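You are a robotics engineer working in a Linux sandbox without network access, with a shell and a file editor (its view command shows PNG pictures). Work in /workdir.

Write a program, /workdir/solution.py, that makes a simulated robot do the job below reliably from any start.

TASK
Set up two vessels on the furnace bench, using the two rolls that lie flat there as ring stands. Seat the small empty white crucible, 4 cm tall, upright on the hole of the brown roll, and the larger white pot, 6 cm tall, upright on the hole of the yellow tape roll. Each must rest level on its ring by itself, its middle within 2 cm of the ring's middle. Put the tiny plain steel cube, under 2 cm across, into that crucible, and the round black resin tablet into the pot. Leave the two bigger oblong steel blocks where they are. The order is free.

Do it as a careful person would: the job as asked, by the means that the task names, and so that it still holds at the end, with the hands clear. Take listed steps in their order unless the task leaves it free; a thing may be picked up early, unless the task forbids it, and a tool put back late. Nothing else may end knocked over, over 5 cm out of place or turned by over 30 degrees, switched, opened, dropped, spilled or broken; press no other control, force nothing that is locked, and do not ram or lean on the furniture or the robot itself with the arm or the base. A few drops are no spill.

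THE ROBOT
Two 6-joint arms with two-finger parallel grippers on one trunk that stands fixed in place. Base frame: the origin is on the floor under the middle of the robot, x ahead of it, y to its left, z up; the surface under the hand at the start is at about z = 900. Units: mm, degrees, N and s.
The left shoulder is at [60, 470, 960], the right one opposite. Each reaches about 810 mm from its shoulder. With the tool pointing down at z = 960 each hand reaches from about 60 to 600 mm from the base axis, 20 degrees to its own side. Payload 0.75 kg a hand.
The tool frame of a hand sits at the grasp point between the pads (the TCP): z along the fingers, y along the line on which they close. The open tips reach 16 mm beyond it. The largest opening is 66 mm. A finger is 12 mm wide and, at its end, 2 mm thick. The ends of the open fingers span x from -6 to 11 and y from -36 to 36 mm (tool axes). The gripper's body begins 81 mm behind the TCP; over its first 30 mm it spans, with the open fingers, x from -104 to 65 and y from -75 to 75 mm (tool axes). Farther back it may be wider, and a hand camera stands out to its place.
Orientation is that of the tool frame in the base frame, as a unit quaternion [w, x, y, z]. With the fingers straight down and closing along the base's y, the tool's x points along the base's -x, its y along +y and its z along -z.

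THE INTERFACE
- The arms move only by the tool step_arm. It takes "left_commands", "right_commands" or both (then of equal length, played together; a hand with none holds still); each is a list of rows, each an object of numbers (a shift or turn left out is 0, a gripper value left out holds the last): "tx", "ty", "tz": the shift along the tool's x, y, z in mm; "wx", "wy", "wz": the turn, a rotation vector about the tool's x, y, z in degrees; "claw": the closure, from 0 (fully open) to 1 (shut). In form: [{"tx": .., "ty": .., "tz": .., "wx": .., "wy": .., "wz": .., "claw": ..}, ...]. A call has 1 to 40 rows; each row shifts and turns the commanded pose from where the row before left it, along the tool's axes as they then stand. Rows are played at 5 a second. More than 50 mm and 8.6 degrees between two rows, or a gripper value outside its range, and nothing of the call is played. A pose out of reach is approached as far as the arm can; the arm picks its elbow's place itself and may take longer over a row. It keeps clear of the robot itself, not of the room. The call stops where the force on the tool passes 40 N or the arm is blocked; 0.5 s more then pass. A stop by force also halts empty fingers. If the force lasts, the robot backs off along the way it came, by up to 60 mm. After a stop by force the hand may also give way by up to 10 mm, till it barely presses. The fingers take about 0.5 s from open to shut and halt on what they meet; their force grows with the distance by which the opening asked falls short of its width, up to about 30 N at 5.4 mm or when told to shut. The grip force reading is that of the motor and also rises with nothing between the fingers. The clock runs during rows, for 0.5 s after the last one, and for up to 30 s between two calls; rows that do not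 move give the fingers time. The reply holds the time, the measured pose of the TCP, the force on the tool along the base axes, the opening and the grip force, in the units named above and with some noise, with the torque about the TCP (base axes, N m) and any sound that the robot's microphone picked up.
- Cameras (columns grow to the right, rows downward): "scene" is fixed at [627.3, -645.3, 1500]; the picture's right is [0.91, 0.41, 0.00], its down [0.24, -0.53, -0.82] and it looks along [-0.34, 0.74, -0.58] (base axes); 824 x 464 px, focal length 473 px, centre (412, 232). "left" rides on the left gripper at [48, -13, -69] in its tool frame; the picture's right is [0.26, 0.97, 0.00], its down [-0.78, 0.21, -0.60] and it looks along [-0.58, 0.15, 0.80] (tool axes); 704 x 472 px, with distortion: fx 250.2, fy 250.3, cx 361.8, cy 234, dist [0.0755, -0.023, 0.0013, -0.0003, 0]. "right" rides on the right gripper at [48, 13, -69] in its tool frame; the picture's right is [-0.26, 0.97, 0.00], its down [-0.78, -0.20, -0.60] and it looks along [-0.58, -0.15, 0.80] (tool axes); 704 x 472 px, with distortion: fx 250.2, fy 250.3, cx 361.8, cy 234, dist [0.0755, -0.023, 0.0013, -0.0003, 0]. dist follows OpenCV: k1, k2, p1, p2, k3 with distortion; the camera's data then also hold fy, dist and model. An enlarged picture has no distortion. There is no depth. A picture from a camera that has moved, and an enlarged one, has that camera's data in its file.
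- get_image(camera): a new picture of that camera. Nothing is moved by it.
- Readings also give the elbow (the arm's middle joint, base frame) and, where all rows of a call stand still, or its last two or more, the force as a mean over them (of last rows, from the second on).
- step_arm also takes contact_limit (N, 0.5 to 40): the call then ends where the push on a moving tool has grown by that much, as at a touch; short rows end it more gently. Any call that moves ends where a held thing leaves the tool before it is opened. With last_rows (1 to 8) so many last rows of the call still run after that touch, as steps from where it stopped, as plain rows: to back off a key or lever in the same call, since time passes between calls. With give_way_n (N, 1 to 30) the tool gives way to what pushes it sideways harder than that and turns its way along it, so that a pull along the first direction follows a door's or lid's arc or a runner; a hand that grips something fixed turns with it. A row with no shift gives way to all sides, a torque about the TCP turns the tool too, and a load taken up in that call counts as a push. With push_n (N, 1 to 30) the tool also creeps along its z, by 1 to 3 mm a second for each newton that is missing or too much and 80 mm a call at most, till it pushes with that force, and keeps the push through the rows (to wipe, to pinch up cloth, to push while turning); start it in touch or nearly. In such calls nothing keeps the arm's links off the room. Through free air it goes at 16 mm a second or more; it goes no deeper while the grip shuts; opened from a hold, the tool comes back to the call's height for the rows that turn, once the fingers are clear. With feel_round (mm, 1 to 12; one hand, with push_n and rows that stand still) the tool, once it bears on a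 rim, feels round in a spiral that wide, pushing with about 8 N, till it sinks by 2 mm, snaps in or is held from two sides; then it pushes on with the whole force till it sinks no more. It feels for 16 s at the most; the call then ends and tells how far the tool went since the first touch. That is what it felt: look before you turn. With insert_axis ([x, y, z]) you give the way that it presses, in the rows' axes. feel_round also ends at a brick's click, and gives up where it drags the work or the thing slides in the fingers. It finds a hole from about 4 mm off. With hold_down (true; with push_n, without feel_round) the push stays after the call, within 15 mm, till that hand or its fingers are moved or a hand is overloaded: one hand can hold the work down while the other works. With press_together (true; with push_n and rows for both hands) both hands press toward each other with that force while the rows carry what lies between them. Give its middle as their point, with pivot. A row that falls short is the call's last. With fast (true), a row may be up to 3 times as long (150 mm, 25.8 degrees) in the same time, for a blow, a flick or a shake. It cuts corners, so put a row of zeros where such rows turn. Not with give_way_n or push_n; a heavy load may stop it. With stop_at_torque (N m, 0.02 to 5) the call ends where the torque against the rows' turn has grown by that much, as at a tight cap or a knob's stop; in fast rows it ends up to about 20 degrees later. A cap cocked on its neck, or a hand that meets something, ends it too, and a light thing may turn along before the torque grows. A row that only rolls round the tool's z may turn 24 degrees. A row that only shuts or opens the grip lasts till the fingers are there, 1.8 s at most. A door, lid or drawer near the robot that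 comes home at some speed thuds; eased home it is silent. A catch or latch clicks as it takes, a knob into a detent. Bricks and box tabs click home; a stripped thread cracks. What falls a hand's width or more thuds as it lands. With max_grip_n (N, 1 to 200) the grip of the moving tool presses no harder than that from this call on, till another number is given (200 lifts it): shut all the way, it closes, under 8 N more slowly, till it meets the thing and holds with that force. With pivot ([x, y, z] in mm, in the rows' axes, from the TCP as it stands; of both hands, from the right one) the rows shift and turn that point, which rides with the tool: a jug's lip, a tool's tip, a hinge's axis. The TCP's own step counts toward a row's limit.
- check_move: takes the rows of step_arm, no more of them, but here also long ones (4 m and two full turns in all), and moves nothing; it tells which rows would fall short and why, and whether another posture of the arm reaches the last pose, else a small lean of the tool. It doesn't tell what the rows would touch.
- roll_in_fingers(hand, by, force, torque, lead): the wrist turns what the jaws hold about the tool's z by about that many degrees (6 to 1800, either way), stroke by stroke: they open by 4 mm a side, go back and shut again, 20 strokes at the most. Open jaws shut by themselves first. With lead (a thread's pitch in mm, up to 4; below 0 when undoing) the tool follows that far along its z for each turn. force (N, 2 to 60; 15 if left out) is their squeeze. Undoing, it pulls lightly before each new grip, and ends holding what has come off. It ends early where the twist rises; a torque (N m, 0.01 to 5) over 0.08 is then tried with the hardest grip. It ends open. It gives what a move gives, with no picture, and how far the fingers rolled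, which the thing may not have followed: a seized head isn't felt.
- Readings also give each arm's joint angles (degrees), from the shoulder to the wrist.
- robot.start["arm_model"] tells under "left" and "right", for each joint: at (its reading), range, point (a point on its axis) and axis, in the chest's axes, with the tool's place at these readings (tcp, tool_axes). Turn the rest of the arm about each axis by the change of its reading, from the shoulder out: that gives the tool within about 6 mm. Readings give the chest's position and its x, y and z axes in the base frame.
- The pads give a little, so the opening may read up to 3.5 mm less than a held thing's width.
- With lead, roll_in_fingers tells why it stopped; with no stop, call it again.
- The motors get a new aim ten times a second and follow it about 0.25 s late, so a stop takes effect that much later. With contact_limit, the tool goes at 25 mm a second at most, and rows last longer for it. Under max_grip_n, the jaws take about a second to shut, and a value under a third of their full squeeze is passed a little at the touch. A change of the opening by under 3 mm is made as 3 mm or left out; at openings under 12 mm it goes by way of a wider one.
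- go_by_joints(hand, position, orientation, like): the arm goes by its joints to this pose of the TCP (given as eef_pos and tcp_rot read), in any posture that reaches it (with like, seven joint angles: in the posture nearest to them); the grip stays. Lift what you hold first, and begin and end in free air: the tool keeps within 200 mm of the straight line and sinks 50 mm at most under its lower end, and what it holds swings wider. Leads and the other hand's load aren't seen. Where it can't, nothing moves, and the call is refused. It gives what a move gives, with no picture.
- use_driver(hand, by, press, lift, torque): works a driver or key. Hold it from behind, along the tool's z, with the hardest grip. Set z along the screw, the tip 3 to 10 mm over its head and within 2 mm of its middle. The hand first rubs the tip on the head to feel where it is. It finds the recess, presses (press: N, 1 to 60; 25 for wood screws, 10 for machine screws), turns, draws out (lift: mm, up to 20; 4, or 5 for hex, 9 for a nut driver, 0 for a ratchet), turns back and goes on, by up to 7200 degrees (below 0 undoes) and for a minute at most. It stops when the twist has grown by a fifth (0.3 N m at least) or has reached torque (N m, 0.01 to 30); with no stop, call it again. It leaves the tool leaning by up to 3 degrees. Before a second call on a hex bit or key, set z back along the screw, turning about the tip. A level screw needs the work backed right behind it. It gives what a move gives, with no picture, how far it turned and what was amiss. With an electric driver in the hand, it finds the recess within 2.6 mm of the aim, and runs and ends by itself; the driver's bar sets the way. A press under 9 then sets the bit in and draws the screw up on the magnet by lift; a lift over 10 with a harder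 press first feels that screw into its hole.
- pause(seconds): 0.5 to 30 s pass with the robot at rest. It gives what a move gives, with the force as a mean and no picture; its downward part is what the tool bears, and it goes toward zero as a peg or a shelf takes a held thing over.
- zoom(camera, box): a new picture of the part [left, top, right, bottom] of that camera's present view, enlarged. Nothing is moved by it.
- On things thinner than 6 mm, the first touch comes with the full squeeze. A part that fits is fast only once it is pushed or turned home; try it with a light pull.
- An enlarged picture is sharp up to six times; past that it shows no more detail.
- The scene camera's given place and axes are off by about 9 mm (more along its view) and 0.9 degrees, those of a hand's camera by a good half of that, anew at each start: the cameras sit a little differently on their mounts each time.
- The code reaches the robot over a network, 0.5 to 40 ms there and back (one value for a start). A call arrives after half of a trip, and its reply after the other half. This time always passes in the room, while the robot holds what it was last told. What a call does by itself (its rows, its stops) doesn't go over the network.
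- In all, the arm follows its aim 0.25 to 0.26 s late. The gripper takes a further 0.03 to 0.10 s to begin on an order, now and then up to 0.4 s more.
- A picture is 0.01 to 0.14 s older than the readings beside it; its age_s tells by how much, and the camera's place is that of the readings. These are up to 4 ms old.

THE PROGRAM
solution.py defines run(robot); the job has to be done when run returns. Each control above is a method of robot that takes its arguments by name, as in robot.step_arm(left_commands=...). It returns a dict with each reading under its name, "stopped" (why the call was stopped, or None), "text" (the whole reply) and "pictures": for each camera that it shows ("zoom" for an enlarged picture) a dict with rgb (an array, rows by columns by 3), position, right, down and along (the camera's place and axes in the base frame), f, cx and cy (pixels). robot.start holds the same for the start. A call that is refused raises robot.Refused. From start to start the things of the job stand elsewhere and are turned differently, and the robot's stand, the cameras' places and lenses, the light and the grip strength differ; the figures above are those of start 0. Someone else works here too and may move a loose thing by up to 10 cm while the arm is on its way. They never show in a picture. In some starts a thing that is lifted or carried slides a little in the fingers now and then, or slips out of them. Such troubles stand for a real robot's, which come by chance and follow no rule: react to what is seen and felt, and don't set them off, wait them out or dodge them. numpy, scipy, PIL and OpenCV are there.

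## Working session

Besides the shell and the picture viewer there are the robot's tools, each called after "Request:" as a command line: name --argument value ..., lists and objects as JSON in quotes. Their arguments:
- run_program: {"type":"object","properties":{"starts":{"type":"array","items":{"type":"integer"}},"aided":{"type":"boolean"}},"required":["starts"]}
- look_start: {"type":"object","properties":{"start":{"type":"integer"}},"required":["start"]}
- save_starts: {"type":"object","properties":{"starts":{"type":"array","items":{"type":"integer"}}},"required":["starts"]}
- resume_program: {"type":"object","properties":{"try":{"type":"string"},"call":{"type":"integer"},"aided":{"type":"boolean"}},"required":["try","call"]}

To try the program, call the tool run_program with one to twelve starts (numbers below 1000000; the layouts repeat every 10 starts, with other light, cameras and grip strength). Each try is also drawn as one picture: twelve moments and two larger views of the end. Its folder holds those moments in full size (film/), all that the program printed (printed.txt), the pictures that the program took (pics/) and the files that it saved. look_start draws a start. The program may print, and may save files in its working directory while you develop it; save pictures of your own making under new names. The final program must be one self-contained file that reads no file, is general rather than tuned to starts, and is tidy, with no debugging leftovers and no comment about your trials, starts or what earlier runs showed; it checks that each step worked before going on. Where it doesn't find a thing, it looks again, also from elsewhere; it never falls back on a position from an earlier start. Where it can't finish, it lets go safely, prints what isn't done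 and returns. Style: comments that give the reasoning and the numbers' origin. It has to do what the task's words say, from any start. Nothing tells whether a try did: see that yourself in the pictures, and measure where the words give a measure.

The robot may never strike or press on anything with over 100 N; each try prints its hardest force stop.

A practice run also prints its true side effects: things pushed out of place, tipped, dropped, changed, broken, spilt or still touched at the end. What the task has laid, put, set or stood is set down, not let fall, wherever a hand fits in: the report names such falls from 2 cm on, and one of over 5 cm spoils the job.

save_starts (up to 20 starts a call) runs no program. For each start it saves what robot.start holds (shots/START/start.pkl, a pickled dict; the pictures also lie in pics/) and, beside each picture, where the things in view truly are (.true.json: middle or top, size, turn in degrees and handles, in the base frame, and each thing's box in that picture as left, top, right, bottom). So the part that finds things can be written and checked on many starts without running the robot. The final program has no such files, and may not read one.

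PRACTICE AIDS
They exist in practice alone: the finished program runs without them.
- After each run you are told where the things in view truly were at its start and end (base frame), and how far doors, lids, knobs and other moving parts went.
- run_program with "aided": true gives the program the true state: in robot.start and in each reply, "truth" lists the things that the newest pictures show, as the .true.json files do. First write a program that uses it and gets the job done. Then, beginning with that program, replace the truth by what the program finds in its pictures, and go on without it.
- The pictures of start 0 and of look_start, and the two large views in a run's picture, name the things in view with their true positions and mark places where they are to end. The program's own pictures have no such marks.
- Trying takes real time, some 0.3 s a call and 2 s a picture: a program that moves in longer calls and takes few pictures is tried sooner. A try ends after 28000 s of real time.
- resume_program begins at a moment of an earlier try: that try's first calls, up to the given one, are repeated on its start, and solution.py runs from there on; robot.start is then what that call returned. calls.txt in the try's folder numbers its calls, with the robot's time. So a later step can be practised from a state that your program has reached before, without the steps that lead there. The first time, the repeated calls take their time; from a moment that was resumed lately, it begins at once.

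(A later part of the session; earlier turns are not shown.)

```bash
cd /workdir && wc -l src/*.py dev/*.py && cat dev/build.sh && cat src/1_geometry.py src/2_models.py
```

```text
   228 src/1_geometry.py
   215 src/2_models.py
   440 src/3_sight.py
   235 src/4_motion.py
   373 src/5_job.py
    28 dev/base.py
    51 dev/calib.py
     3 dev/furn.py
    59 dev/hook.py
    28 dev/m1.py
    13 dev/mont.py
    32 dev/p1.py
    19 dev/p2.py
  1491 dev/prog.py
    19 dev/s1.py
    31 dev/s2.py
    11 dev/s3.py
    24 dev/s4.py
    21 dev/s5.py
     1 dev/shape_over.py
    15 dev/t1.py
    26 dev/t2.py
    78 dev/t3.py
    34 dev/t4.py
    27 dev/t5.py
    13 dev/t6.py
    39 dev/t7.py
    27 dev/t8.py
    33 dev/util.py
   109 dev/vis0.py
  3723 total
#!/bin/bash
# usage: build.sh [lib|dev|final]
cd /workdir
cat src/[1-9]_*.py > dev/prog.py
case "$1" in
 dev) cat dev/prog.py dev/hook.py > solution.py;;
 final) cp dev/prog.py solution.py;;
esac
"""Seat a crucible and a pot on two rolls; put a steel cube into one and a tablet into the other.

The arm's readings are several degrees and millimetres off, and its force reading is mostly
friction, so the work is done by sight:

* Every thing is a small solid of known size whose edges are fitted to the pictures.
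* One Kalman filter holds the places of the things together with the errors of the arms and the
  cameras. Each picture improves all of them.
* Grips and ways are chosen afresh from what is seen, clear of the furniture and the other things.
* Each step is checked in a picture; one that failed is planned again from the new state.

Units are mm, degrees and N. A pose is a 4 x 4 matrix, in the base frame unless said otherwise.
"""
import collections
import copy
import itertools

import cv2
import numpy as np
from scipy.sparse.csgraph import dijkstra
from scipy.spatial.transform import Rotation

BENCH_Z = 900.0
UP = np.array([0.0, 0.0, 1.0])


class Mishap(Exception):
    """A step did not go as planned."""


# ---------------------------------------------------------------------------------------------
# Poses. These functions also work on stacks of poses.
# ---------------------------------------------------------------------------------------------

def shift(offset):
    offset = np.asarray(offset, float)
    T = np.zeros(offset.shape[:-1] + (4, 4)) + np.eye(4)
    T[..., :3, 3] = offset
    return T


def turn(vector):
    """The pose that turns by a rotation vector."""
    vector = np.radians(np.asarray(vector, float))
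    T = shift(np.zeros(vector.shape))
    T[..., :3, :3] = Rotation.from_rotvec(vector.reshape(-1, 3)).as_matrix().reshape(
        vector.shape + (3,))
    return T


def about(axis, angle):
    return turn(np.multiply.outer(angle, np.eye(3)["xyz".index(axis)]))


def place(T):
    return T[..., :3, 3]


def apply(T, points):
    return points @ np.swapaxes(T[..., :3, :3], -1, -2) + T[..., None, :3, 3]


def nudge(T, step):
    """T shifted by step[:3] and turned about its own origin by step[3:], in the parent's axes."""
    step = np.asarray(step, float)
    moved = turn(step[..., 3:]) @ T
    moved[..., :3, 3] = place(T) + step[..., :3]
    return moved


def difference(A, B):
    """The step that nudges B into A."""
    R = A[..., :3, :3] @ np.swapaxes(B[..., :3, :3], -1, -2)
    vector = Rotation.from_matrix(R.reshape(-1, 3, 3)).as_rotvec(degrees=True)
    return np.concatenate([place(A) - place(B), vector.reshape(R.shape[:-1])], -1)


def heading(azimuth, tilt):
    """The tool pointing down and leaning by tilt toward azimuth; the fingers close level."""
    return about("z", azimuth) @ about("y", 180.0 - np.asarray(tilt, float))


def lean(T):
    """How far the z axis of a pose is from upright."""
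    return np.degrees(np.arccos(np.clip(T[..., 2, 2], -1, 1)))


def azimuth_of(T):
    """The azimuth of a tool pose, or the yaw of an upright thing: both have a level y axis."""
    return np.degrees(np.arctan2(-T[..., 0, 1], T[..., 1, 1]))


def line(A, B, pace):
    """Poses on the straight way from A (left out) to B, at most `pace` mm or 6 degrees apart."""
    step = difference(B, A)
    count = int(max(norm(step[:3]) / pace, norm(step[3:]) / 6)) + 1
    return nudge(A, np.outer(np.arange(1, count + 1) / count, step))


def grid(*axes):
    return np.stack(np.meshgrid(*axes, indexing="ij"), -1).reshape(-1, len(axes)).astype(float)


inv = np.linalg.inv


def norm(vectors):
    return np.linalg.norm(vectors, axis=-1)


# ---------------------------------------------------------------------------------------------
# Solids: they give edges to look for, hide what is behind them and are kept clear of.
# ---------------------------------------------------------------------------------------------

def circle(radius, z, corners=32):
    angle = np.arange(corners) * 2 * np.pi / corners
    return np.c_[radius * np.cos(angle), radius * np.sin(angle), np.full(corners, float(z))]


def rectangle(x0, x1, y0, y1, z):
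    return np.array([[x0, y0, z], [x1, y0, z], [x1, y1, z], [x0, y1, z]], float)


class Solid:
    """A convex body stacked from polygons, with sample points every `pitch` along its edges.

    An edge's polarity is +1 where the picture is brighter outside it, -1 where it is brighter
    inside, 0 where that depends on the light. `outline` and `rim` give it for the silhouette and
    for the last polygon; `marks` are further (polygon, polarity) edges on the top face. Without
    a `foot`, the first polygon is no edge: the solid goes on into another there.
    """

    def __init__(self, rings, pitch, outline=0, rim=0, marks=(), creases=True, foot=True):
        rings = np.array(rings, float)
        levels, n = rings.shape[:2]
        self.rings, self.outline = rings, outline
        self.middle = rings.mean((0, 1))
        self.radius = norm(rings - self.middle).max()
        sides = [rings[[k, k, k + 1, k + 1], [i, (i + 1) % n, (i + 1) % n, i]]
                 for k in range(levels - 1) for i in range(n)]
        faces = [rings[0], *sides, rings[-1]]
        centres = np.array([f.mean(0) for f in faces])
        normals = np.array([np.cross(f - c, np.roll(f, -1, 0) - c).sum(0)
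                            for f, c in zip(faces, centres)])
        normals *= (np.sign((normals * (centres - self.middle)).sum(1)) / norm(normals))[:, None]
        self.normals, self.offsets = normals, (normals * centres).sum(1)
        top = len(faces) - 1

        def face(k, i):
            return 0 if k < 0 else top if k == levels - 1 else 1 + k * n + i % n

        edges = [(rings[k, i], rings[k, (i + 1) % n], face(k - 1, i), face(k, i),
                  rim * (k == levels - 1)) for k in range(not foot, levels) for i in range(n)]
        edges += [(rings[k, i], rings[k + 1, i], face(k, i - 1), face(k, i), 0)
                  for k in range(levels - 1) for i in range(n)]
        edges += [(a, b, top, top, polarity) for ring, polarity in marks
                  for a, b in zip(ring, np.roll(ring, -1, 0))]
        samples = []
        for a, b, one, other, polarity in edges:
            count = max(1, round(norm(b - a) / pitch))
            samples += [(a + (j + 0.5) / count * (b - a), (b - a) / count, (one, other), polarity)
                        for j in range(count)]
        self.points, self.steps, self.faces, self.polarity = map(np.array, zip(*samples))
        is_mark = self.faces[:, 0] == self.faces[:, 1]
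        self.sharp = is_mark | creases & (normals[self.faces].prod(1).sum(1) < 0.7)
        # Outward is away from the middle of the top face for its edges, else from the body's.
        on_top = (self.faces == top).any(1)
        self.outward = self.points - np.where(on_top[:, None], centres[-1], self.middle)

    def edges_from(self, eye):
        """Indices and polarities of the samples on the silhouette and on visible creases."""
        facing = (self.normals @ eye > self.offsets)[self.faces]
        silhouette = facing[:, 0] != facing[:, 1]
        index = np.flatnonzero(silhouette | self.sharp & facing[:, 0])
        polarity = np.where(facing[:, 1], self.polarity, 0) + self.outline * silhouette
        return index, polarity[index]

    def hides(self, eye, points, grow):
        """Which of the sight lines from the eye to the points pass through the grown solid."""
        near = self.normals @ eye - self.offsets - grow
        far = points @ self.normals.T - self.offsets - grow
        crossing = near / (near - far + 1e-9)
        enter = np.where((near > 0) & (far <= 0), crossing, 0).max(-1)
        leave = np.where((near <= 0) & (far > 0), crossing, 1).min(-1)
        return (enter < leave) & ~((near > 0) & (far > 0)).any(-1)

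    def skin(self, spacing):
        """Points spread over the surface; the corners are among them."""
        caps = self.rings[[0, -1]].mean(1, keepdims=True) + 0 * self.rings[0]
        rings, cloud = [caps[0], *self.rings, caps[1]], []
        for low, high in zip(rings, rings[1:]):
            for t in np.linspace(0, 1, 2 + int(norm(high - low).max() / spacing)):
                ring = low + t * (high - low)
                for a, b in zip(ring, np.roll(ring, -1, 0)):
                    cloud.append(np.linspace(a, b, 1 + int(norm(b - a) / spacing), False))
        cloud = np.concatenate([*self.rings, *cloud])
        return cloud[np.unique(cloud // (0.6 * spacing), axis=0, return_index=True)[1]]


class Box(Solid):
    wall = None

    def __init__(self, x0, x1, y0, y1, z0, z1, pitch=6.0):
        super().__init__([rectangle(x0, x1, y0, y1, z0), rectangle(x0, x1, y0, y1, z1)], pitch)
        self.half = np.array([x1 - x0, y1 - y0, z1 - z0]) / 2

    def distance(self, points):
        gap = np.abs(points - self.middle) - self.half
        return norm(np.maximum(gap, 0)) + np.minimum(gap.max(-1), 0)


class Round(Solid):
    """A turned body with a profile of (radius, z); with a wall thickness, an open cup."""

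    def __init__(self, profile, wall=None, marks=(), pitch=0.7, **looks):
        self.radii, self.heights = np.array(profile, float).T
        self.wall = wall
        marks = [(circle(radius, self.heights[-1]), polarity) for radius, polarity in marks]
        super().__init__([circle(*level) for level in profile], pitch, marks=marks, **looks)

    def distance(self, points):
        z = points[..., 2]
        side = norm(points[..., :2]) - np.interp(z, self.heights, self.radii)
        if self.wall:
            side = np.maximum(side, -side - self.wall)
        end = np.maximum(z - self.heights[-1], self.heights[0] - z)
        return (np.hypot(np.maximum(side, 0), np.maximum(end, 0))
                + np.minimum(np.maximum(side, end), 0))


# ---------------------------------------------------------------------------------------------
# What there is. The sizes were measured in enlarged pictures. A thing's frame sits in the middle
# of its foot.
# ---------------------------------------------------------------------------------------------

class Body:
    """Solids that move as one. Its pose is `base`, nudged by six numbers of the filter."""

    def __init__(self, name, solids, rests=(), colour=None, tolerance=0.2, base=None, holder=None):
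        self.name, self.solids, self.shape = name, solids, solids[0]
        self.rests = rests          # the ways it can lie on the bench
        self.colour = colour        # test on the logarithm of its top's colour over the bench's
        self.tolerance = tolerance  # how well its edges match the model
        self.base = base            # None while its place is unknown
        self.holder = holder        # the arm in whose tool frame `base` is given
        self.doubted = False        # the last picture that should have shown it did not
        self.last_seen = None       # where to search first when it is missing
        self.inside = None          # the vessel that it lies in
        self.slot = None

    @property
    def height(self):
        return self.shape.rings[-1, 0, 2]


def turned(rest, step, span=180):
    return list(about("z", np.arange(0, span, step)) @ rest)


def on_its_side(shape):
    """The pose of a round thing that lies on the line from its widest place to the one below."""
    (r0, r1), (z0, z1) = shape.radii[-3:][:2], shape.heights[-3:][:2]
    T = about("y", 90 - np.degrees(np.arctan2(r1 - r0, z1 - z0)))
    T = shift(-apply(T, shape.middle[None])[0]) @ T
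    return shift(-apply(T, shape.rings)[..., 2].min() * UP) @ T


def is_yellow(c):
    return min(c[0], c[1]) - c[2] > 0.4


def is_brown(c):
    return c[0] - c[1] > 0.04 and not is_yellow(c)


def is_grey(c):
    return np.ptp(c) < 0.4


def is_white(c):
    return is_grey(c) and c.mean() > -0.15


def is_black(c):
    return is_grey(c) and c.mean() < -0.28


def make_things():
    """The loose things, the easiest to recognise first: each find rules out places for the next."""
    upright = [np.eye(4)]
    block = Box(-20, 20, -15, 15, 0, 16, 0.7)
    stud = Round([(13, 0), (13, 77)])
    cube = Box(-9, 9, -8, 8, 0, 14, 0.7)
    pot = Round([(27.75, 0), (32, 60)], wall=3, rim=-1, marks=[(29, 1)])
    crucible = Round([(12.9, 0), (20.1, 14), (22.4, 38.5), (22.2, 40)], wall=2.5, rim=-1,
                     marks=[(19.9, 1)])
    things = [
        Body("yellow roll", [Round([(45, 0), (45, 50)], marks=[(24, 1)])], upright, is_yellow),
        Body("brown roll", [Round([(50, 0), (50, 40)], marks=[(22, -1), (19.5, 1)])], upright,
             is_brown),
        Body("pot", [pot], upright, is_white),
        Body("crucible", [crucible], upright, is_white, tolerance=0.35),
        Body("tablet", [Round([(18, 0), (18, 22)], outline=1)], upright, is_black),
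        Body("block", [block], turned(np.eye(4), 10), is_grey, tolerance=0.3),
        Body("second block", [block], turned(np.eye(4), 10), is_grey, tolerance=0.3),
        Body("stud", [stud], upright, is_grey, tolerance=0.5),
        Body("second stud", [stud], upright, is_grey, tolerance=0.5),
        Body("cube", [cube], turned(np.eye(4), 15), is_grey, tolerance=0.3),
    ]
    return {thing.name: thing for thing in things}


def make_furniture():
    """Bench, furnace and oven, from the bench's front edge in line with the furnace's middle.

    The first body has the edges that are sharp enough to look for; the second has the parts that
    are only to be kept clear of.
    """
    plain = [Box(0, 650, -780, 1460, -30, 0),        # bench top
             Box(260, 580, -380, 140, 0, 12),        # furnace: base plate,
             Box(270, 526, -375, -150, 12, 122),     # control box,
             Box(329, 556, -125, 125, 190, 250),     # chamber,
             Box(328, 329, -45, 45, 198, 245),       # warning label,
             Box(331, 531, -100, 100, 250, 280),     # lid
             Box(200, 590, 390, 850, 15, 496),       # oven: housing,
             Box(180, 200, 390, 850, 118, 496)]      # door
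    rough = [Box(307, 540, -120, 120, 12, 190),      # quench pot and the chamber's legs
             Box(253, 330, -47, 47, 175, 191),       # handle of the drop gate
             Box(312, 330, -68, 68, 170, 196),       # drop gate
             Box(340, 380, -20, 20, 280, 325),       # knob of the lid
             Box(243, 270, -219, -185, 49, 83),      # heat switch
             Box(136, 180, 427, 443, 253, 362),      # oven: handle,
             Box(172, 200, 650, 810, 44, 80),        # dials,
             Box(260, 310, 362, 390, 0, 40)]         # fixing bracket
    return Body("furniture", plain, list(about("z", np.arange(-6.0, 7, 2))), tolerance=2.0), rough


# The hand, in the tool frame. A finger is a wedge, 10 mm wide and 2 mm thick at its end, given
# here for the shut hand; it only touches things with its last few millimetres.
TIP = np.array([3.0, 0.0, 16.0])
MAX_OPENING = 66.0
FINGER_TIP = Solid([rectangle(-15.6, 15.6, 3.8, 18.4, -22), rectangle(-1.95, 7.9, 0, 1.9, 16)],
                   pitch=0.7, outline=1, creases=False, foot=False)
FINGER_ROOT = Solid([rectangle(-20, 20, 8, 38, -81), rectangle(-28, 29, 5, 37, -48),
                     rectangle(-15.6, 15.6, 3.8, 18.4, -22)], pitch=6.0)
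HAND_CAMERA = Box(32, 70, -30, 30, -112, -62)
HAND_PARTS = [Box(-32, 32, -76, 76, -112, -81),      # rail
              Box(-108, -32, -26, 26, -140, -81),    # unused camera and its bracket
              Box(-34, 34, -34, 34, -225, -112)]     # motors, up to the wrist
MIRROR = np.diag([1.0, -1.0, 1.0, 1.0])


def finger_frames(opening):
    return [side @ shift([0, opening / 2, 0]) for side in (np.eye(4), MIRROR)]


# ---------------------------------------------------------------------------------------------
# The arm: waist, shoulder, elbow, and a roll-pitch-roll wrist.
# ---------------------------------------------------------------------------------------------

# From robot.start["arm_model"]; the upper arm is cranked forward by atan(60 / 300).
UPPER_ARM, FOREARM, WRIST_TO_TCP, CRANK = 305.85, 300.0, 199.8, 11.23
LINK = Box(-40, 40, -40, 40, -30, 330, pitch=50)

# The filter's numbers for one arm, and how large they may be. The joints' zeros are off, most of
# all in the wrist; the links sag under their weight; the camera sits askew on the hand. What
# this does not explain is called play, and is forgotten as the arm moves on.
ZEROS, SAG, STAND, PLAY, MOUNT = (slice(0, 6), slice(6, 9), slice(9, 12), slice(12, 18),
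                                  slice(18, 24))
ARM_SPREAD = np.array([1, 1, 1, 3, 2.5, 2, 0.6, 0.6, 0.6, 5, 5, 5,
                       1.2, 1.2, 1.2, 0.3, 0.3, 0.3, 4, 4, 4, 0.35, 0.35, 0.35])


class Arm:
    """Kinematics and present readings. Both arms' joints are counted as the right one's are."""

    def __init__(self, name, start):
        self.name = name
        self.shoulder = np.add(start["chest position"], start["arm_model"][name]["point"][1])
        self.side = np.sign(self.shoulder[1])
        self.read(start)
        self.mount = inv(self.forward(self.joints)) @ camera_pose(start["pictures"][name])
        self.command = self.joints.copy()  # where the motors were last told to go
        self.load = None
        self.slot = None

    def read(self, reply):
        T = shift(reply[self.name + "_eef_pos"])
        T[:3, :3] = Rotation.from_quat(np.roll(reply[self.name + "_tcp_rot"], -1)).as_matrix()
        self.joints = self.inverse(T)
        self.opening = reply[self.name + "_opening"]

    def links(self, q):
        """Poses at the shoulder, the elbow and the TCP, each with z along its link."""
        upper = shift(self.shoulder) @ about("z", q[..., 0]) @ about("y", q[..., 1] + CRANK)
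        fore = upper @ shift(UPPER_ARM * UP) @ about("y", q[..., 2] - CRANK)
        wrist = about("z", q[..., 3]) @ about("y", q[..., 4]) @ about("z", q[..., 5])
        return upper, fore, fore @ shift(FOREARM * UP) @ wrist @ shift(WRIST_TO_TCP * UP)

    def forward(self, q):
        return self.links(q)[2]

    def inverse(self, T):
        """Joints with the elbow up and the wrist bent down; out of reach, with a straight arm."""
        wrist = place(T) - WRIST_TO_TCP * T[..., :3, 2] - self.shoulder
        span = np.clip(norm(wrist), 10, UPPER_ARM + FOREARM)

        def corner(a, b):
            return np.degrees(np.arccos(np.clip((a * a + span ** 2 - b * b) / (2 * a * span),
                                                -1, 1)))

        waist = np.degrees(np.arctan2(wrist[..., 1], wrist[..., 0]))
        slope = np.degrees(np.arctan2(norm(wrist[..., :2]), wrist[..., 2]))
        shoulder = slope - corner(UPPER_ARM, FOREARM) - CRANK
        forearm = slope + corner(FOREARM, UPPER_ARM)
        W = about("y", -forearm) @ about("z", -waist) @ T
        last = np.degrees([np.arctan2(W[..., 1, 2], W[..., 0, 2]), np.radians(lean(W)),
                           np.arctan2(W[..., 2, 1], -W[..., 2, 0])])
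        return np.stack([waist, shoulder, forearm - shoulder, *last], -1)

    def joint_errors(self, q, errors):
        """Wrong zeros, and a sag that grows with the lever of each link's weight."""
        upper = np.sin(np.radians(q[..., 1] + CRANK))
        fore = np.sin(np.radians(q[..., 1] + q[..., 2]))
        hand = np.sin(np.radians(q[..., 1] + q[..., 2] + q[..., 4]))
        sag = errors[..., SAG] * np.stack([upper + (fore + hand) / 2, fore + hand / 2, hand], -1)
        return errors[..., ZEROS] + sag @ np.eye(6)[[1, 2, 4]]

    def true_pose(self, q, errors):
        T = self.forward(q + self.joint_errors(q, errors))
        return shift(errors[..., STAND]) @ nudge(T, errors[..., PLAY])

    def joints_for(self, T, errors):
        """The joint readings at which the tool truly is at T."""
        q = self.inverse(nudge(shift(-errors[STAND]) @ T, -errors[PLAY]))
        return q - self.joint_errors(q - self.joint_errors(q, errors), errors)


def camera_pose(picture):
    T = shift(picture["position"])
    u, _, v = np.linalg.svd(np.array([picture["right"], picture["down"], picture["along"]]).T)
    T[:3, :3] = u @ v
    return T
```

```bash
cd /workdir && cat src/3_sight.py
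```

```text
# ---------------------------------------------------------------------------------------------
# Edges in a picture.
# ---------------------------------------------------------------------------------------------

class View:
    """One picture, ready for measuring. Points are given in the camera's frame."""

    def __init__(self, camera, picture):
        self.camera, self.given = camera, camera_pose(picture)
        self.focal = np.float32([picture["f"], picture.get("fy", picture["f"])])
        self.centre = np.float32([picture["cx"], picture["cy"]]) - 0.5
        self.distortion = np.float32(picture.get("dist", np.zeros(5)))
        self.size = np.array(picture["rgb"].shape[1::-1])
        # In the logarithm an edge is as strong in dim light as in bright; the offset keeps the
        # grain of black things small.
        self.image = cv2.GaussianBlur(np.log(picture["rgb"].astype(np.float32) + 25), (0, 0), 0.8)
        gx, gy = (cv2.Sobel(self.image, cv2.CV_32F, 1 - k, k) / 8 for k in (0, 1))
        xx, xy, yy = (cv2.GaussianBlur((a * b).mean(2), (0, 0), 1.0)
                      for a, b in ((gx, gx), (gx, gy), (gy, gy)))
        self.faint = max(0.006, 2.5 * np.sqrt(np.percentile(xx + yy, 30)))
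        # Twice the angle of the edge at each pixel, as a vector that fades with faint edges.
        self.directions = np.dstack([xx - yy, 2 * xy]) / (xx + yy + self.faint ** 2)[..., None]

    def pixels(self, points):
        depth = np.maximum(points[..., 2], 1.0)
        x, y = (np.clip(points[..., k] / depth, -4, 4) for k in (0, 1))
        if self.distortion.any():
            k1, k2, p1, p2 = self.distortion[:4]
            r2 = np.minimum(x * x + y * y, 3.2)  # the polynomial only holds inside the picture
            gain = 1 + r2 * (k1 + k2 * r2) + 2 * (p1 * y + p2 * x)
            x, y = x * gain + p2 * r2, y * gain + p1 * r2
        return np.stack([x, y], -1) * self.focal + self.centre

    def shows(self, points):
        pixels = self.pixels(points)
        return (points[..., 2] > 10) & ((pixels > 4) & (pixels < self.size - 5)).all(-1)

    def scale(self, points):
        """Pixels per mm."""
        return self.focal[0] / norm(points)

    @staticmethod
    def sample(image, pixels):
        flat = np.float32(pixels).reshape(-1, pixels.shape[-2], 2)
        return cv2.remap(image, flat, None, cv2.INTER_LINEAR).reshape(pixels.shape[:-1] + (-1,))

    def agreement(self, pixels, normals):
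        """1 where a clear edge has the given normal, 0 on plain ground, -1 across an edge."""
        x, y = normals.T
        found = self.sample(self.directions, pixels)
        return found[..., 0] * (x * x - y * y) + found[..., 1] * (2 * x * y)

    def nearest_edges(self, pixels, normals, polarity, reach):
        """How far along each normal the best edge lies, and how strong it is."""
        k = np.arange(-reach, reach + 1)
        line = pixels[:, None] + np.arange(-reach - 2, reach + 3)[:, None] * normals[:, None]
        along = (normals[:, ::-1] * [1, -1])[:, None]
        profile = sum(self.sample(self.image, line + j * along) for j in (-1, 0, 1)) / 3
        slope = (profile[:, 2:] - profile[:, :-2]) / 2
        strength = np.sqrt((slope ** 2).mean(2)) * (slope.mean(2) * polarity[:, None] >= 0)
        before, here, after = strength[:, :-2], strength[:, 1:-1], strength[:, 2:]
        peaks = here * ((here >= before) & (here > after))
        best = np.argmax(np.sqrt(peaks) * np.exp(-(k / (0.8 * reach)) ** 2), 1)
        a, b, c, peak = (v[np.arange(len(best)), best] for v in (before, here, after, peaks))
        return k[best] + np.clip((a - c) / np.minimum(2 * (a - 2 * b + c), -1e-9), -0.5, 0.5), peak


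class Outline:
    """Samples, some pixels apart, of the edges that a body at `relative` shows to a view."""

    def __init__(self, view, body, relative, hidden=None, gap=3.0):
        self.body, self.support = body, 0.0
        eye, parts = place(inv(relative)), []
        for solid in body.solids:
            index, polarity = solid.edges_from(eye)
            parts.append((solid.points[index], solid.steps[index], solid.outward[index], polarity))
        self.points, self.steps, outward, polarity = map(np.concatenate, zip(*parts))
        seen = apply(relative, self.points)
        pixels, normals = self.project(view, relative)
        outside = view.pixels(apply(relative, self.points + 0.01 * outward)) - pixels
        polarity = polarity * np.sign((outside * normals).sum(1))
        length = norm(view.pixels(apply(relative, self.points + self.steps)) - pixels)
        spaced = np.diff(np.cumsum(np.minimum(length, 50)) // gap, prepend=0) > 0
        keep = spaced & view.shows(seen)
        if hidden and keep.any():
            keep[keep] = ~hidden(seen[keep], body)
        self.share = keep.sum() / max(spaced.sum(), 1)
        self.points, self.steps, self.polarity = self.points[keep], self.steps[keep], polarity[keep]
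        self.scale = np.median(view.scale(seen[keep])) if keep.any() else 0.0

    def __len__(self):
        return len(self.points)

    def project(self, view, relative):
        pixels = view.pixels(apply(relative, self.points))
        along = view.pixels(apply(relative, self.points + 0.1 * self.steps)) - pixels
        return pixels, along[:, ::-1] * [1, -1] / (norm(along)[:, None] + 1e-9)

    def measure(self, view, relatives, reach):
        """Misfits, their change from the first pose to each of the others, and their weights.

        Also notes the support: the share of the samples that lie on an edge of the picture.
        """
        pixels, normals = self.project(view, relatives[0])
        noise = np.hypot(0.4, self.body.tolerance * self.scale)
        reach = int(max(reach, 2.5 * noise))
        misfit, strength = view.nearest_edges(pixels, normals, self.polarity, reach)
        clear = view.agreement(pixels + misfit[:, None] * normals, normals) > 0.35
        clear &= strength > 0.7 * view.faint
        self.support = (clear & (np.abs(misfit) < 0.4 + 1.5 * noise)).mean()
        change = ((view.pixels(apply(relatives[1:], self.points)) - pixels) * normals).sum(-1)
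        spread = max(noise, reach / 4)
        weight = clear * strength / (strength + view.faint) / (spread ** 2 + misfit ** 2)
        # Neighbouring samples share their errors, so a body counts for 25 at the most.
        return misfit, change, weight * min(1, 25 / len(self))


# ---------------------------------------------------------------------------------------------
# What the robot believes, and how a picture changes that.
# ---------------------------------------------------------------------------------------------

# Spreads of a pose: along x, y, z and about them.
ON_BENCH = np.array([5, 5, 0.3, 0.1, 0.1, 8])
IN_HAND = np.array([2, 1, 2, 2, 4, 4])
SCENE_CAMERA = np.array([10, 10, 10, 0.7, 0.7, 0.7])

# Shares of an outline that lie on edges: about 0.8 for a thing in its place, 0.1 for one that has
# gone. The best chance fit on a whole bench has 0.3, and more if the outline has few samples.
CONFIRMED, GONE = 0.45, 0.25


def recognised(outline):
    return outline.share > 0.45 and outline.support > 0.33 + 1.6 / np.sqrt(len(outline))


class World:
    """The filter: six numbers for the scene camera and for each body, and each arm's errors."""

    def __init__(self, start):
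        self.arms = {name: Arm(name, start) for name in ("left", "right")}
        self.things = make_things()
        self.furniture, self.fittings = make_furniture()
        spreads = list(SCENE_CAMERA)
        for owner in (*self.arms.values(), self.furniture, *self.things.values()):
            spread = ARM_SPREAD if isinstance(owner, Arm) else np.zeros(6)
            owner.slot = slice(len(spreads), len(spreads) + len(spread))
            spreads += list(spread)
        self.state = np.zeros(len(spreads))
        self.covariance = np.diag(np.square(spreads))

    # Poses; given a stack of states, these give a stack of poses.

    def tool(self, arm, state=None):
        state = self.state if state is None else state
        return arm.true_pose(arm.joints, state[..., arm.slot])

    def pose(self, body, state=None):
        state = self.state if state is None else state
        T = nudge(body.base, state[..., body.slot]) if body.slot else body.base
        return self.tool(body.holder, state) @ T if body.holder else T

    def camera(self, view, state=None):
        state = self.state if state is None else state
        if view.camera not in self.arms:
            return nudge(view.given, state[..., :6])
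        arm = self.arms[view.camera]
        return self.tool(arm, state) @ nudge(arm.mount, state[..., arm.slot][..., MOUNT])

    def placed(self):
        return [thing for thing in self.things.values() if thing.base is not None]

    # Changes that do not come from a picture.

    def put(self, body, T, spread, holder=None):
        """Start a body's estimate afresh, at T in the base frame or in its holder's tool frame."""
        body.base, body.holder, body.doubted = T, holder, False
        self.state[body.slot] = 0
        self.covariance[body.slot] = self.covariance[:, body.slot] = 0
        self.loosen(body.slot, spread)

    def loosen(self, slot, spread):
        self.covariance[slot, slot] += np.diag(np.square(spread))

    def arm_moved(self, arm, distance):
        """The play holds for some 150 mm, and what is in the fingers may have crept."""
        keep = np.exp(-distance / 150)
        play = slice(arm.slot.start + PLAY.start, arm.slot.start + PLAY.stop)
        self.state[play] *= keep
        self.covariance[play] *= keep
        self.covariance[:, play] *= keep
        self.loosen(play, ARM_SPREAD[PLAY] * np.sqrt(1.02 - keep ** 2))
        if arm.load:
            self.loosen(arm.load.slot, IN_HAND / 4)

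    # Occlusion.

    def arm_solids(self, arm):
        """(solid, pose) for the fingers, and for the rest of the arm."""
        T = self.tool(arm)
        fingers = [(part, T @ frame) for frame in finger_frames(arm.opening)
                   for part in (FINGER_TIP, FINGER_ROOT)]
        rest = [(part, T) for part in (HAND_CAMERA, *HAND_PARTS)]
        return fingers, rest + [(LINK, link) for link in arm.links(arm.joints)[:2]]

    def screen(self, view):
        """A test for points in the camera's frame: are they hidden, other than by a given body?"""
        blockers = [(thing.shape, self.pose(thing), thing, 1.0) for thing in self.placed()]
        if self.furniture.base is not None:
            T = self.pose(self.furniture)
            # Shrunk a little, the boxes hide neither their own edges nor what stands on them.
            blockers += [(box, T, None, -2.0) for box in self.furniture.solids + self.fittings]
        for arm in self.arms.values():
            fingers, rest = self.arm_solids(arm)
            if arm.name == view.camera:
                blockers += [(solid, T, FINGER_TIP, 1.0) for solid, T in fingers]
            else:
                blockers += [(*part, None, 4.0) for part in fingers + rest]
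        camera = self.camera(view)
        blockers = [(solid, inv(T) @ camera, owner, grow) for solid, T, owner, grow in blockers]

        def hidden(points, body):
            result = np.zeros(len(points), bool)
            rays = points / norm(points)[:, None]
            for solid, T, owner, grow in blockers:
                if owner and body and owner in (body, body.solids[0]):
                    continue
                middle = (solid.middle - place(T)) @ T[:3, :3]
                near = middle @ middle - (rays @ middle) ** 2 < (solid.radius + 5) ** 2
                if near.any():
                    result[near] |= solid.hides(place(T), apply(T, points[near]), grow)
            return result
        return hidden

    # Fitting.

    def outlines(self, view, bodies, state):
        hidden, camera = self.screen(view), inv(self.camera(view, state))
        found = [Outline(view, body, camera @ self.pose(body, state), hidden) for body in bodies]
        return [outline for outline in found if len(outline) >= 8]

    def relatives(self, view, outlines, states):
        cameras = inv(self.camera(view, states))
        return [cameras @ self.pose(outline.body, states) for outline in outlines]

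    def fit(self, view, outlines, state, covariance, reaches=(6, 4, 3, 2, 2)):
        """Iterated Kalman update from `state` on; edges are sought ever nearer to the outlines."""
        free = np.flatnonzero(np.diag(covariance) > 0)
        prior, step = covariance[np.ix_(free, free)], 0.01
        probes = np.vstack([np.zeros(len(state)), step * np.eye(len(state))[free]])
        state, covariance = state.copy(), covariance.copy()
        for reach in reaches:
            information, pull = np.zeros_like(prior), np.zeros(len(free))
            for outline, T in zip(outlines, self.relatives(view, outlines, state + probes)):
                used = np.flatnonzero(np.abs(T[1:] - T[0]).max((1, 2)) > 1e-7)
                misfit, change, weight = outline.measure(view, T[np.r_[0, used + 1]], reach)
                information[np.ix_(used, used)] += (change * weight) @ change.T / step ** 2
                pull[used] += change @ (weight * misfit) / step
            posterior = np.linalg.solve(np.eye(len(free)) + prior @ information, prior)
            pull += information @ (state - self.state)[free]
            state[free] = self.state[free] + posterior @ pull
        covariance[np.ix_(free, free)] = (posterior + posterior.T) / 2
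        return state, covariance

    def align(self, view, outlines):
        """A start for the fit: try a grid along the three ways the outlines are least sure in."""
        values, vectors = np.linalg.eigh(self.covariance)
        ways = (vectors * np.sqrt(np.maximum(values, 0))).T
        outlines = [copy.copy(outline) for outline in outlines]
        every = 1 + sum(map(len, outlines)) // 250
        for outline in outlines:
            outline.points, outline.steps = outline.points[::every], outline.steps[::every]

        def pixels(states):
            return np.concatenate([view.pixels(apply(T, outline.points)) for outline, T in
                                   zip(outlines, self.relatives(view, outlines, states))], -2)

        normals = np.concatenate([outline.project(view, T)[1] for outline, T in
                                  zip(outlines, self.relatives(view, outlines, self.state))])
        flow = ((pixels(self.state + ways / 100) - pixels(self.state)) * normals).sum(-1) * 100
        mix, spreads = np.linalg.svd(flow / np.sqrt(len(normals)), full_matrices=False)[:2]
        # Out to three standard deviations, in steps of about one and a half pixels.
        counts = np.minimum(np.round(2 * spreads[:3]), [16, 14, 7]).astype(int)
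        trials = grid(*(np.arange(-n, n + 1) * 3 / max(n, 1) for n in counts))
        states = self.state + trials @ mix[:, :3].T @ ways
        scores = view.agreement(pixels(states), normals).mean(-1) - 0.004 * norm(trials) ** 2
        return states[scores.argmax()], spreads[0]

    def update(self, view, bodies):
        """Fit the bodies together and keep the result; those that the picture denies are left out.

        Returns the outlines of the bodies that are in view.
        """
        outlines = self.outlines(view, bodies, self.state)
        trusted = outlines
        while trusted:
            state, spread = self.align(view, trusted)
            if spread > 3:
                state = self.fit(view, trusted, state, self.covariance, (10, 8, 6))[0]
                bodies = [outline.body for outline in trusted] if trusted is not outlines else bodies
                fresh = self.outlines(view, bodies, state) or trusted
                outlines = [outline for outline in outlines if outline not in trusted] + fresh
                trusted = fresh
            state, covariance = self.fit(view, trusted, state, self.covariance)
            if all(outline.support > CONFIRMED for outline in trusted):
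                self.state, self.covariance = state, covariance
                break
            worst = min(outline.support for outline in trusted)
            trusted = [outline for outline in trusted
                       if outline.support > min(CONFIRMED, worst + 0.1)]
        return outlines

    def fingers(self, view):
        arm = self.arms.get(view.camera)
        return [Body("finger", [FINGER_TIP], base=frame, holder=arm)
                for frame in finger_frames(arm.opening)] if arm else []

    def absorb(self, view):
        """Learn from a picture. Returns the things that it shows where they were believed to be."""
        self.update(view, self.fingers(view))
        bodies = [body for body in (self.furniture, *self.things.values()) if body.base is not None]
        confirmed = []
        for outline in self.update(view, bodies):
            thing = outline.body
            if outline.support > CONFIRMED:
                confirmed.append(thing)
                thing.doubted = False
            elif (thing is not self.furniture and outline.share > 0.4
                  and outline.scale * thing.shape.radius > 22):
                thing.doubted, thing.last_seen = True, place(self.pose(thing))
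                if outline.support < GONE and not thing.holder:
                    thing.base = None
        return confirmed

    # Searching.

    def open_spots(self, clearance, step, without=None):
        """Places on the bench within the arms' reach that are so far from all that stands there."""
        room = self.pose(self.furniture)
        spots = apply(room, grid(np.arange(0, 450, step), np.arange(-700, 950, step), [0]))
        spots = spots[np.abs(spots[:, 1]) < 620]
        spots[:, 2] = BENCH_Z
        others = [(box, room) for box in self.furniture.solids[1:] + self.fittings]
        others += [(thing.shape, self.pose(thing)) for thing in self.placed()
                   if thing is not without and not thing.holder and not thing.doubted]
        for solid, T in others:
            near = np.flatnonzero(norm(spots - apply(T, solid.middle[None])) < solid.radius + 100)
            gap = solid.distance(apply(inv(T), spots[near] + 10 * UP))
            spots = np.delete(spots, near[gap < clearance], 0)
        return spots

    def candidates(self, view, body, spots, hidden=None):
        """The poses on the given spots at which the body's edges agree best with the picture."""
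        camera = inv(self.camera(view))
        scores = np.zeros((len(spots), len(body.rests)))
        # Within 80 mm the same edges face the camera.
        cells = (spots[:, :2] // 80) @ [1000, 1]
        for cell in np.unique(cells):
            chosen = cells == cell
            middle = spots[chosen].mean(0)
            offsets = np.float32((spots[chosen] - middle) @ camera[:3, :3].T)[:, None]
            for k, rest in enumerate(body.rests):
                T = camera @ shift(middle) @ rest
                gap = max(3, body.shape.radius * view.scale(place(T)) / (25 if hidden else 4))
                outline = Outline(view, body, T, hidden, gap)
                if len(outline):
                    pixels = view.pixels(np.float32(apply(T, outline.points)) + offsets)
                    scores[chosen, k] = view.agreement(pixels, outline.project(view, T)[1]).mean(1)
        best, poses = scores.max(1), []
        while len(poses) < 5 and best.max(initial=0) > 0.15:
            k = best.argmax()
            poses.append(shift(spots[k]) @ body.rests[scores[k].argmax()])
            best[norm(spots - spots[k]) < 12] = 0
        return poses

    def try_pose(self, view, body, T, spread):
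        """Fit a body alone, starting at T, without keeping anything: its outline and its pose."""
        trial = copy.copy(self)
        trial.state, trial.covariance = self.state.copy(), np.zeros_like(self.covariance)
        before = vars(body).copy()
        trial.put(body, T, spread)
        if body is self.furniture:
            trial.loosen(slice(0, 6), SCENE_CAMERA)
        outlines = trial.outlines(view, [body], trial.state)
        if outlines:
            reaches = (12, 9, 6, 4, 3, 2) if body is self.furniture else (4, 3, 2, 2)
            T = trial.pose(body, trial.fit(view, outlines, trial.state, trial.covariance,
                                           reaches)[0])
        vars(body).update(before)
        return (outlines[0] if outlines else None), T

    def shade(self, view, points, body):
        """The median colour, as a logarithm, at those of some points that are in sight."""
        points = apply(inv(self.camera(view)), points)
        points = points[view.shows(points) & ~self.screen(view)(points, body)]
        if not len(points):
            return np.full(3, np.nan)
        return np.median(view.sample(view.image, view.pixels(points)), 0)

    def colour(self, view, thing, T):
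        """The colour of a thing's top, or of its rim, against the bench around it."""
        inset = 0.95 if thing.shape.wall else 0.8
        top = apply(T, thing.shape.rings[-1] * [inset, inset, 1])
        bench = circle(thing.shape.radius + 20, BENCH_Z) + place(T) * [1, 1, 0]
        return self.shade(view, top, thing) - self.shade(view, bench, None)

    def find(self, view, thing, near=None):
        """Search the bench, or the 130 mm around a place, for a thing. True if it was found."""
        spots = self.open_spots(0.5 * thing.shape.radius, 2.5, without=thing)
        if near is not None:
            spots = spots[norm((spots - near)[:, :2]) < 130]
        tops = apply(inv(self.camera(view)), spots + thing.height * UP)
        # Under 8 pixels in radius, any speck would fit.
        usable = view.shows(tops) & (view.scale(tops) * thing.shape.radius > 8)
        usable[usable] = ~self.screen(view)(tops[usable], thing)
        spread = ON_BENCH * [1, 1, 1, 1, 1, isinstance(thing.shape, Box)]
        fits = [self.try_pose(view, thing, T, spread)
                for T in self.candidates(view, thing, spots[usable])]
        fits = [(outline.support, T) for outline, T in fits
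                if outline and recognised(outline) and thing.colour(self.colour(view, thing, T))]
        if fits:
            # The wide spread ties the new place to the errors of the camera that saw it.
            self.put(thing, max(fits, key=lambda fit: fit[0])[1], spread * [6, 6, 1, 1, 1, 1])
            self.state, self.covariance = self.fit(
                view, self.outlines(view, [thing], self.state), self.state, self.covariance, (3, 2))
        return bool(fits)

    def find_furniture(self, view):
        """The robot stands somewhere in front of the bench, about square to it."""
        spots = grid(np.arange(150, 480, 5), np.arange(-520, 200, 5), [BENCH_Z])
        spread = np.array([30, 30, 0.3, 0.05, 0.05, 2])
        fits = [self.try_pose(view, self.furniture, T, spread)
                for T in self.candidates(view, self.furniture, spots, self.screen(view))]
        support, T = max(((outline.support, T) for outline, T in fits if outline),
                         key=lambda fit: fit[0], default=(0, None))
        if support > CONFIRMED:
            self.put(self.furniture, T, spread)
            self.update(view, [self.furniture])
        return support > CONFIRMED
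```

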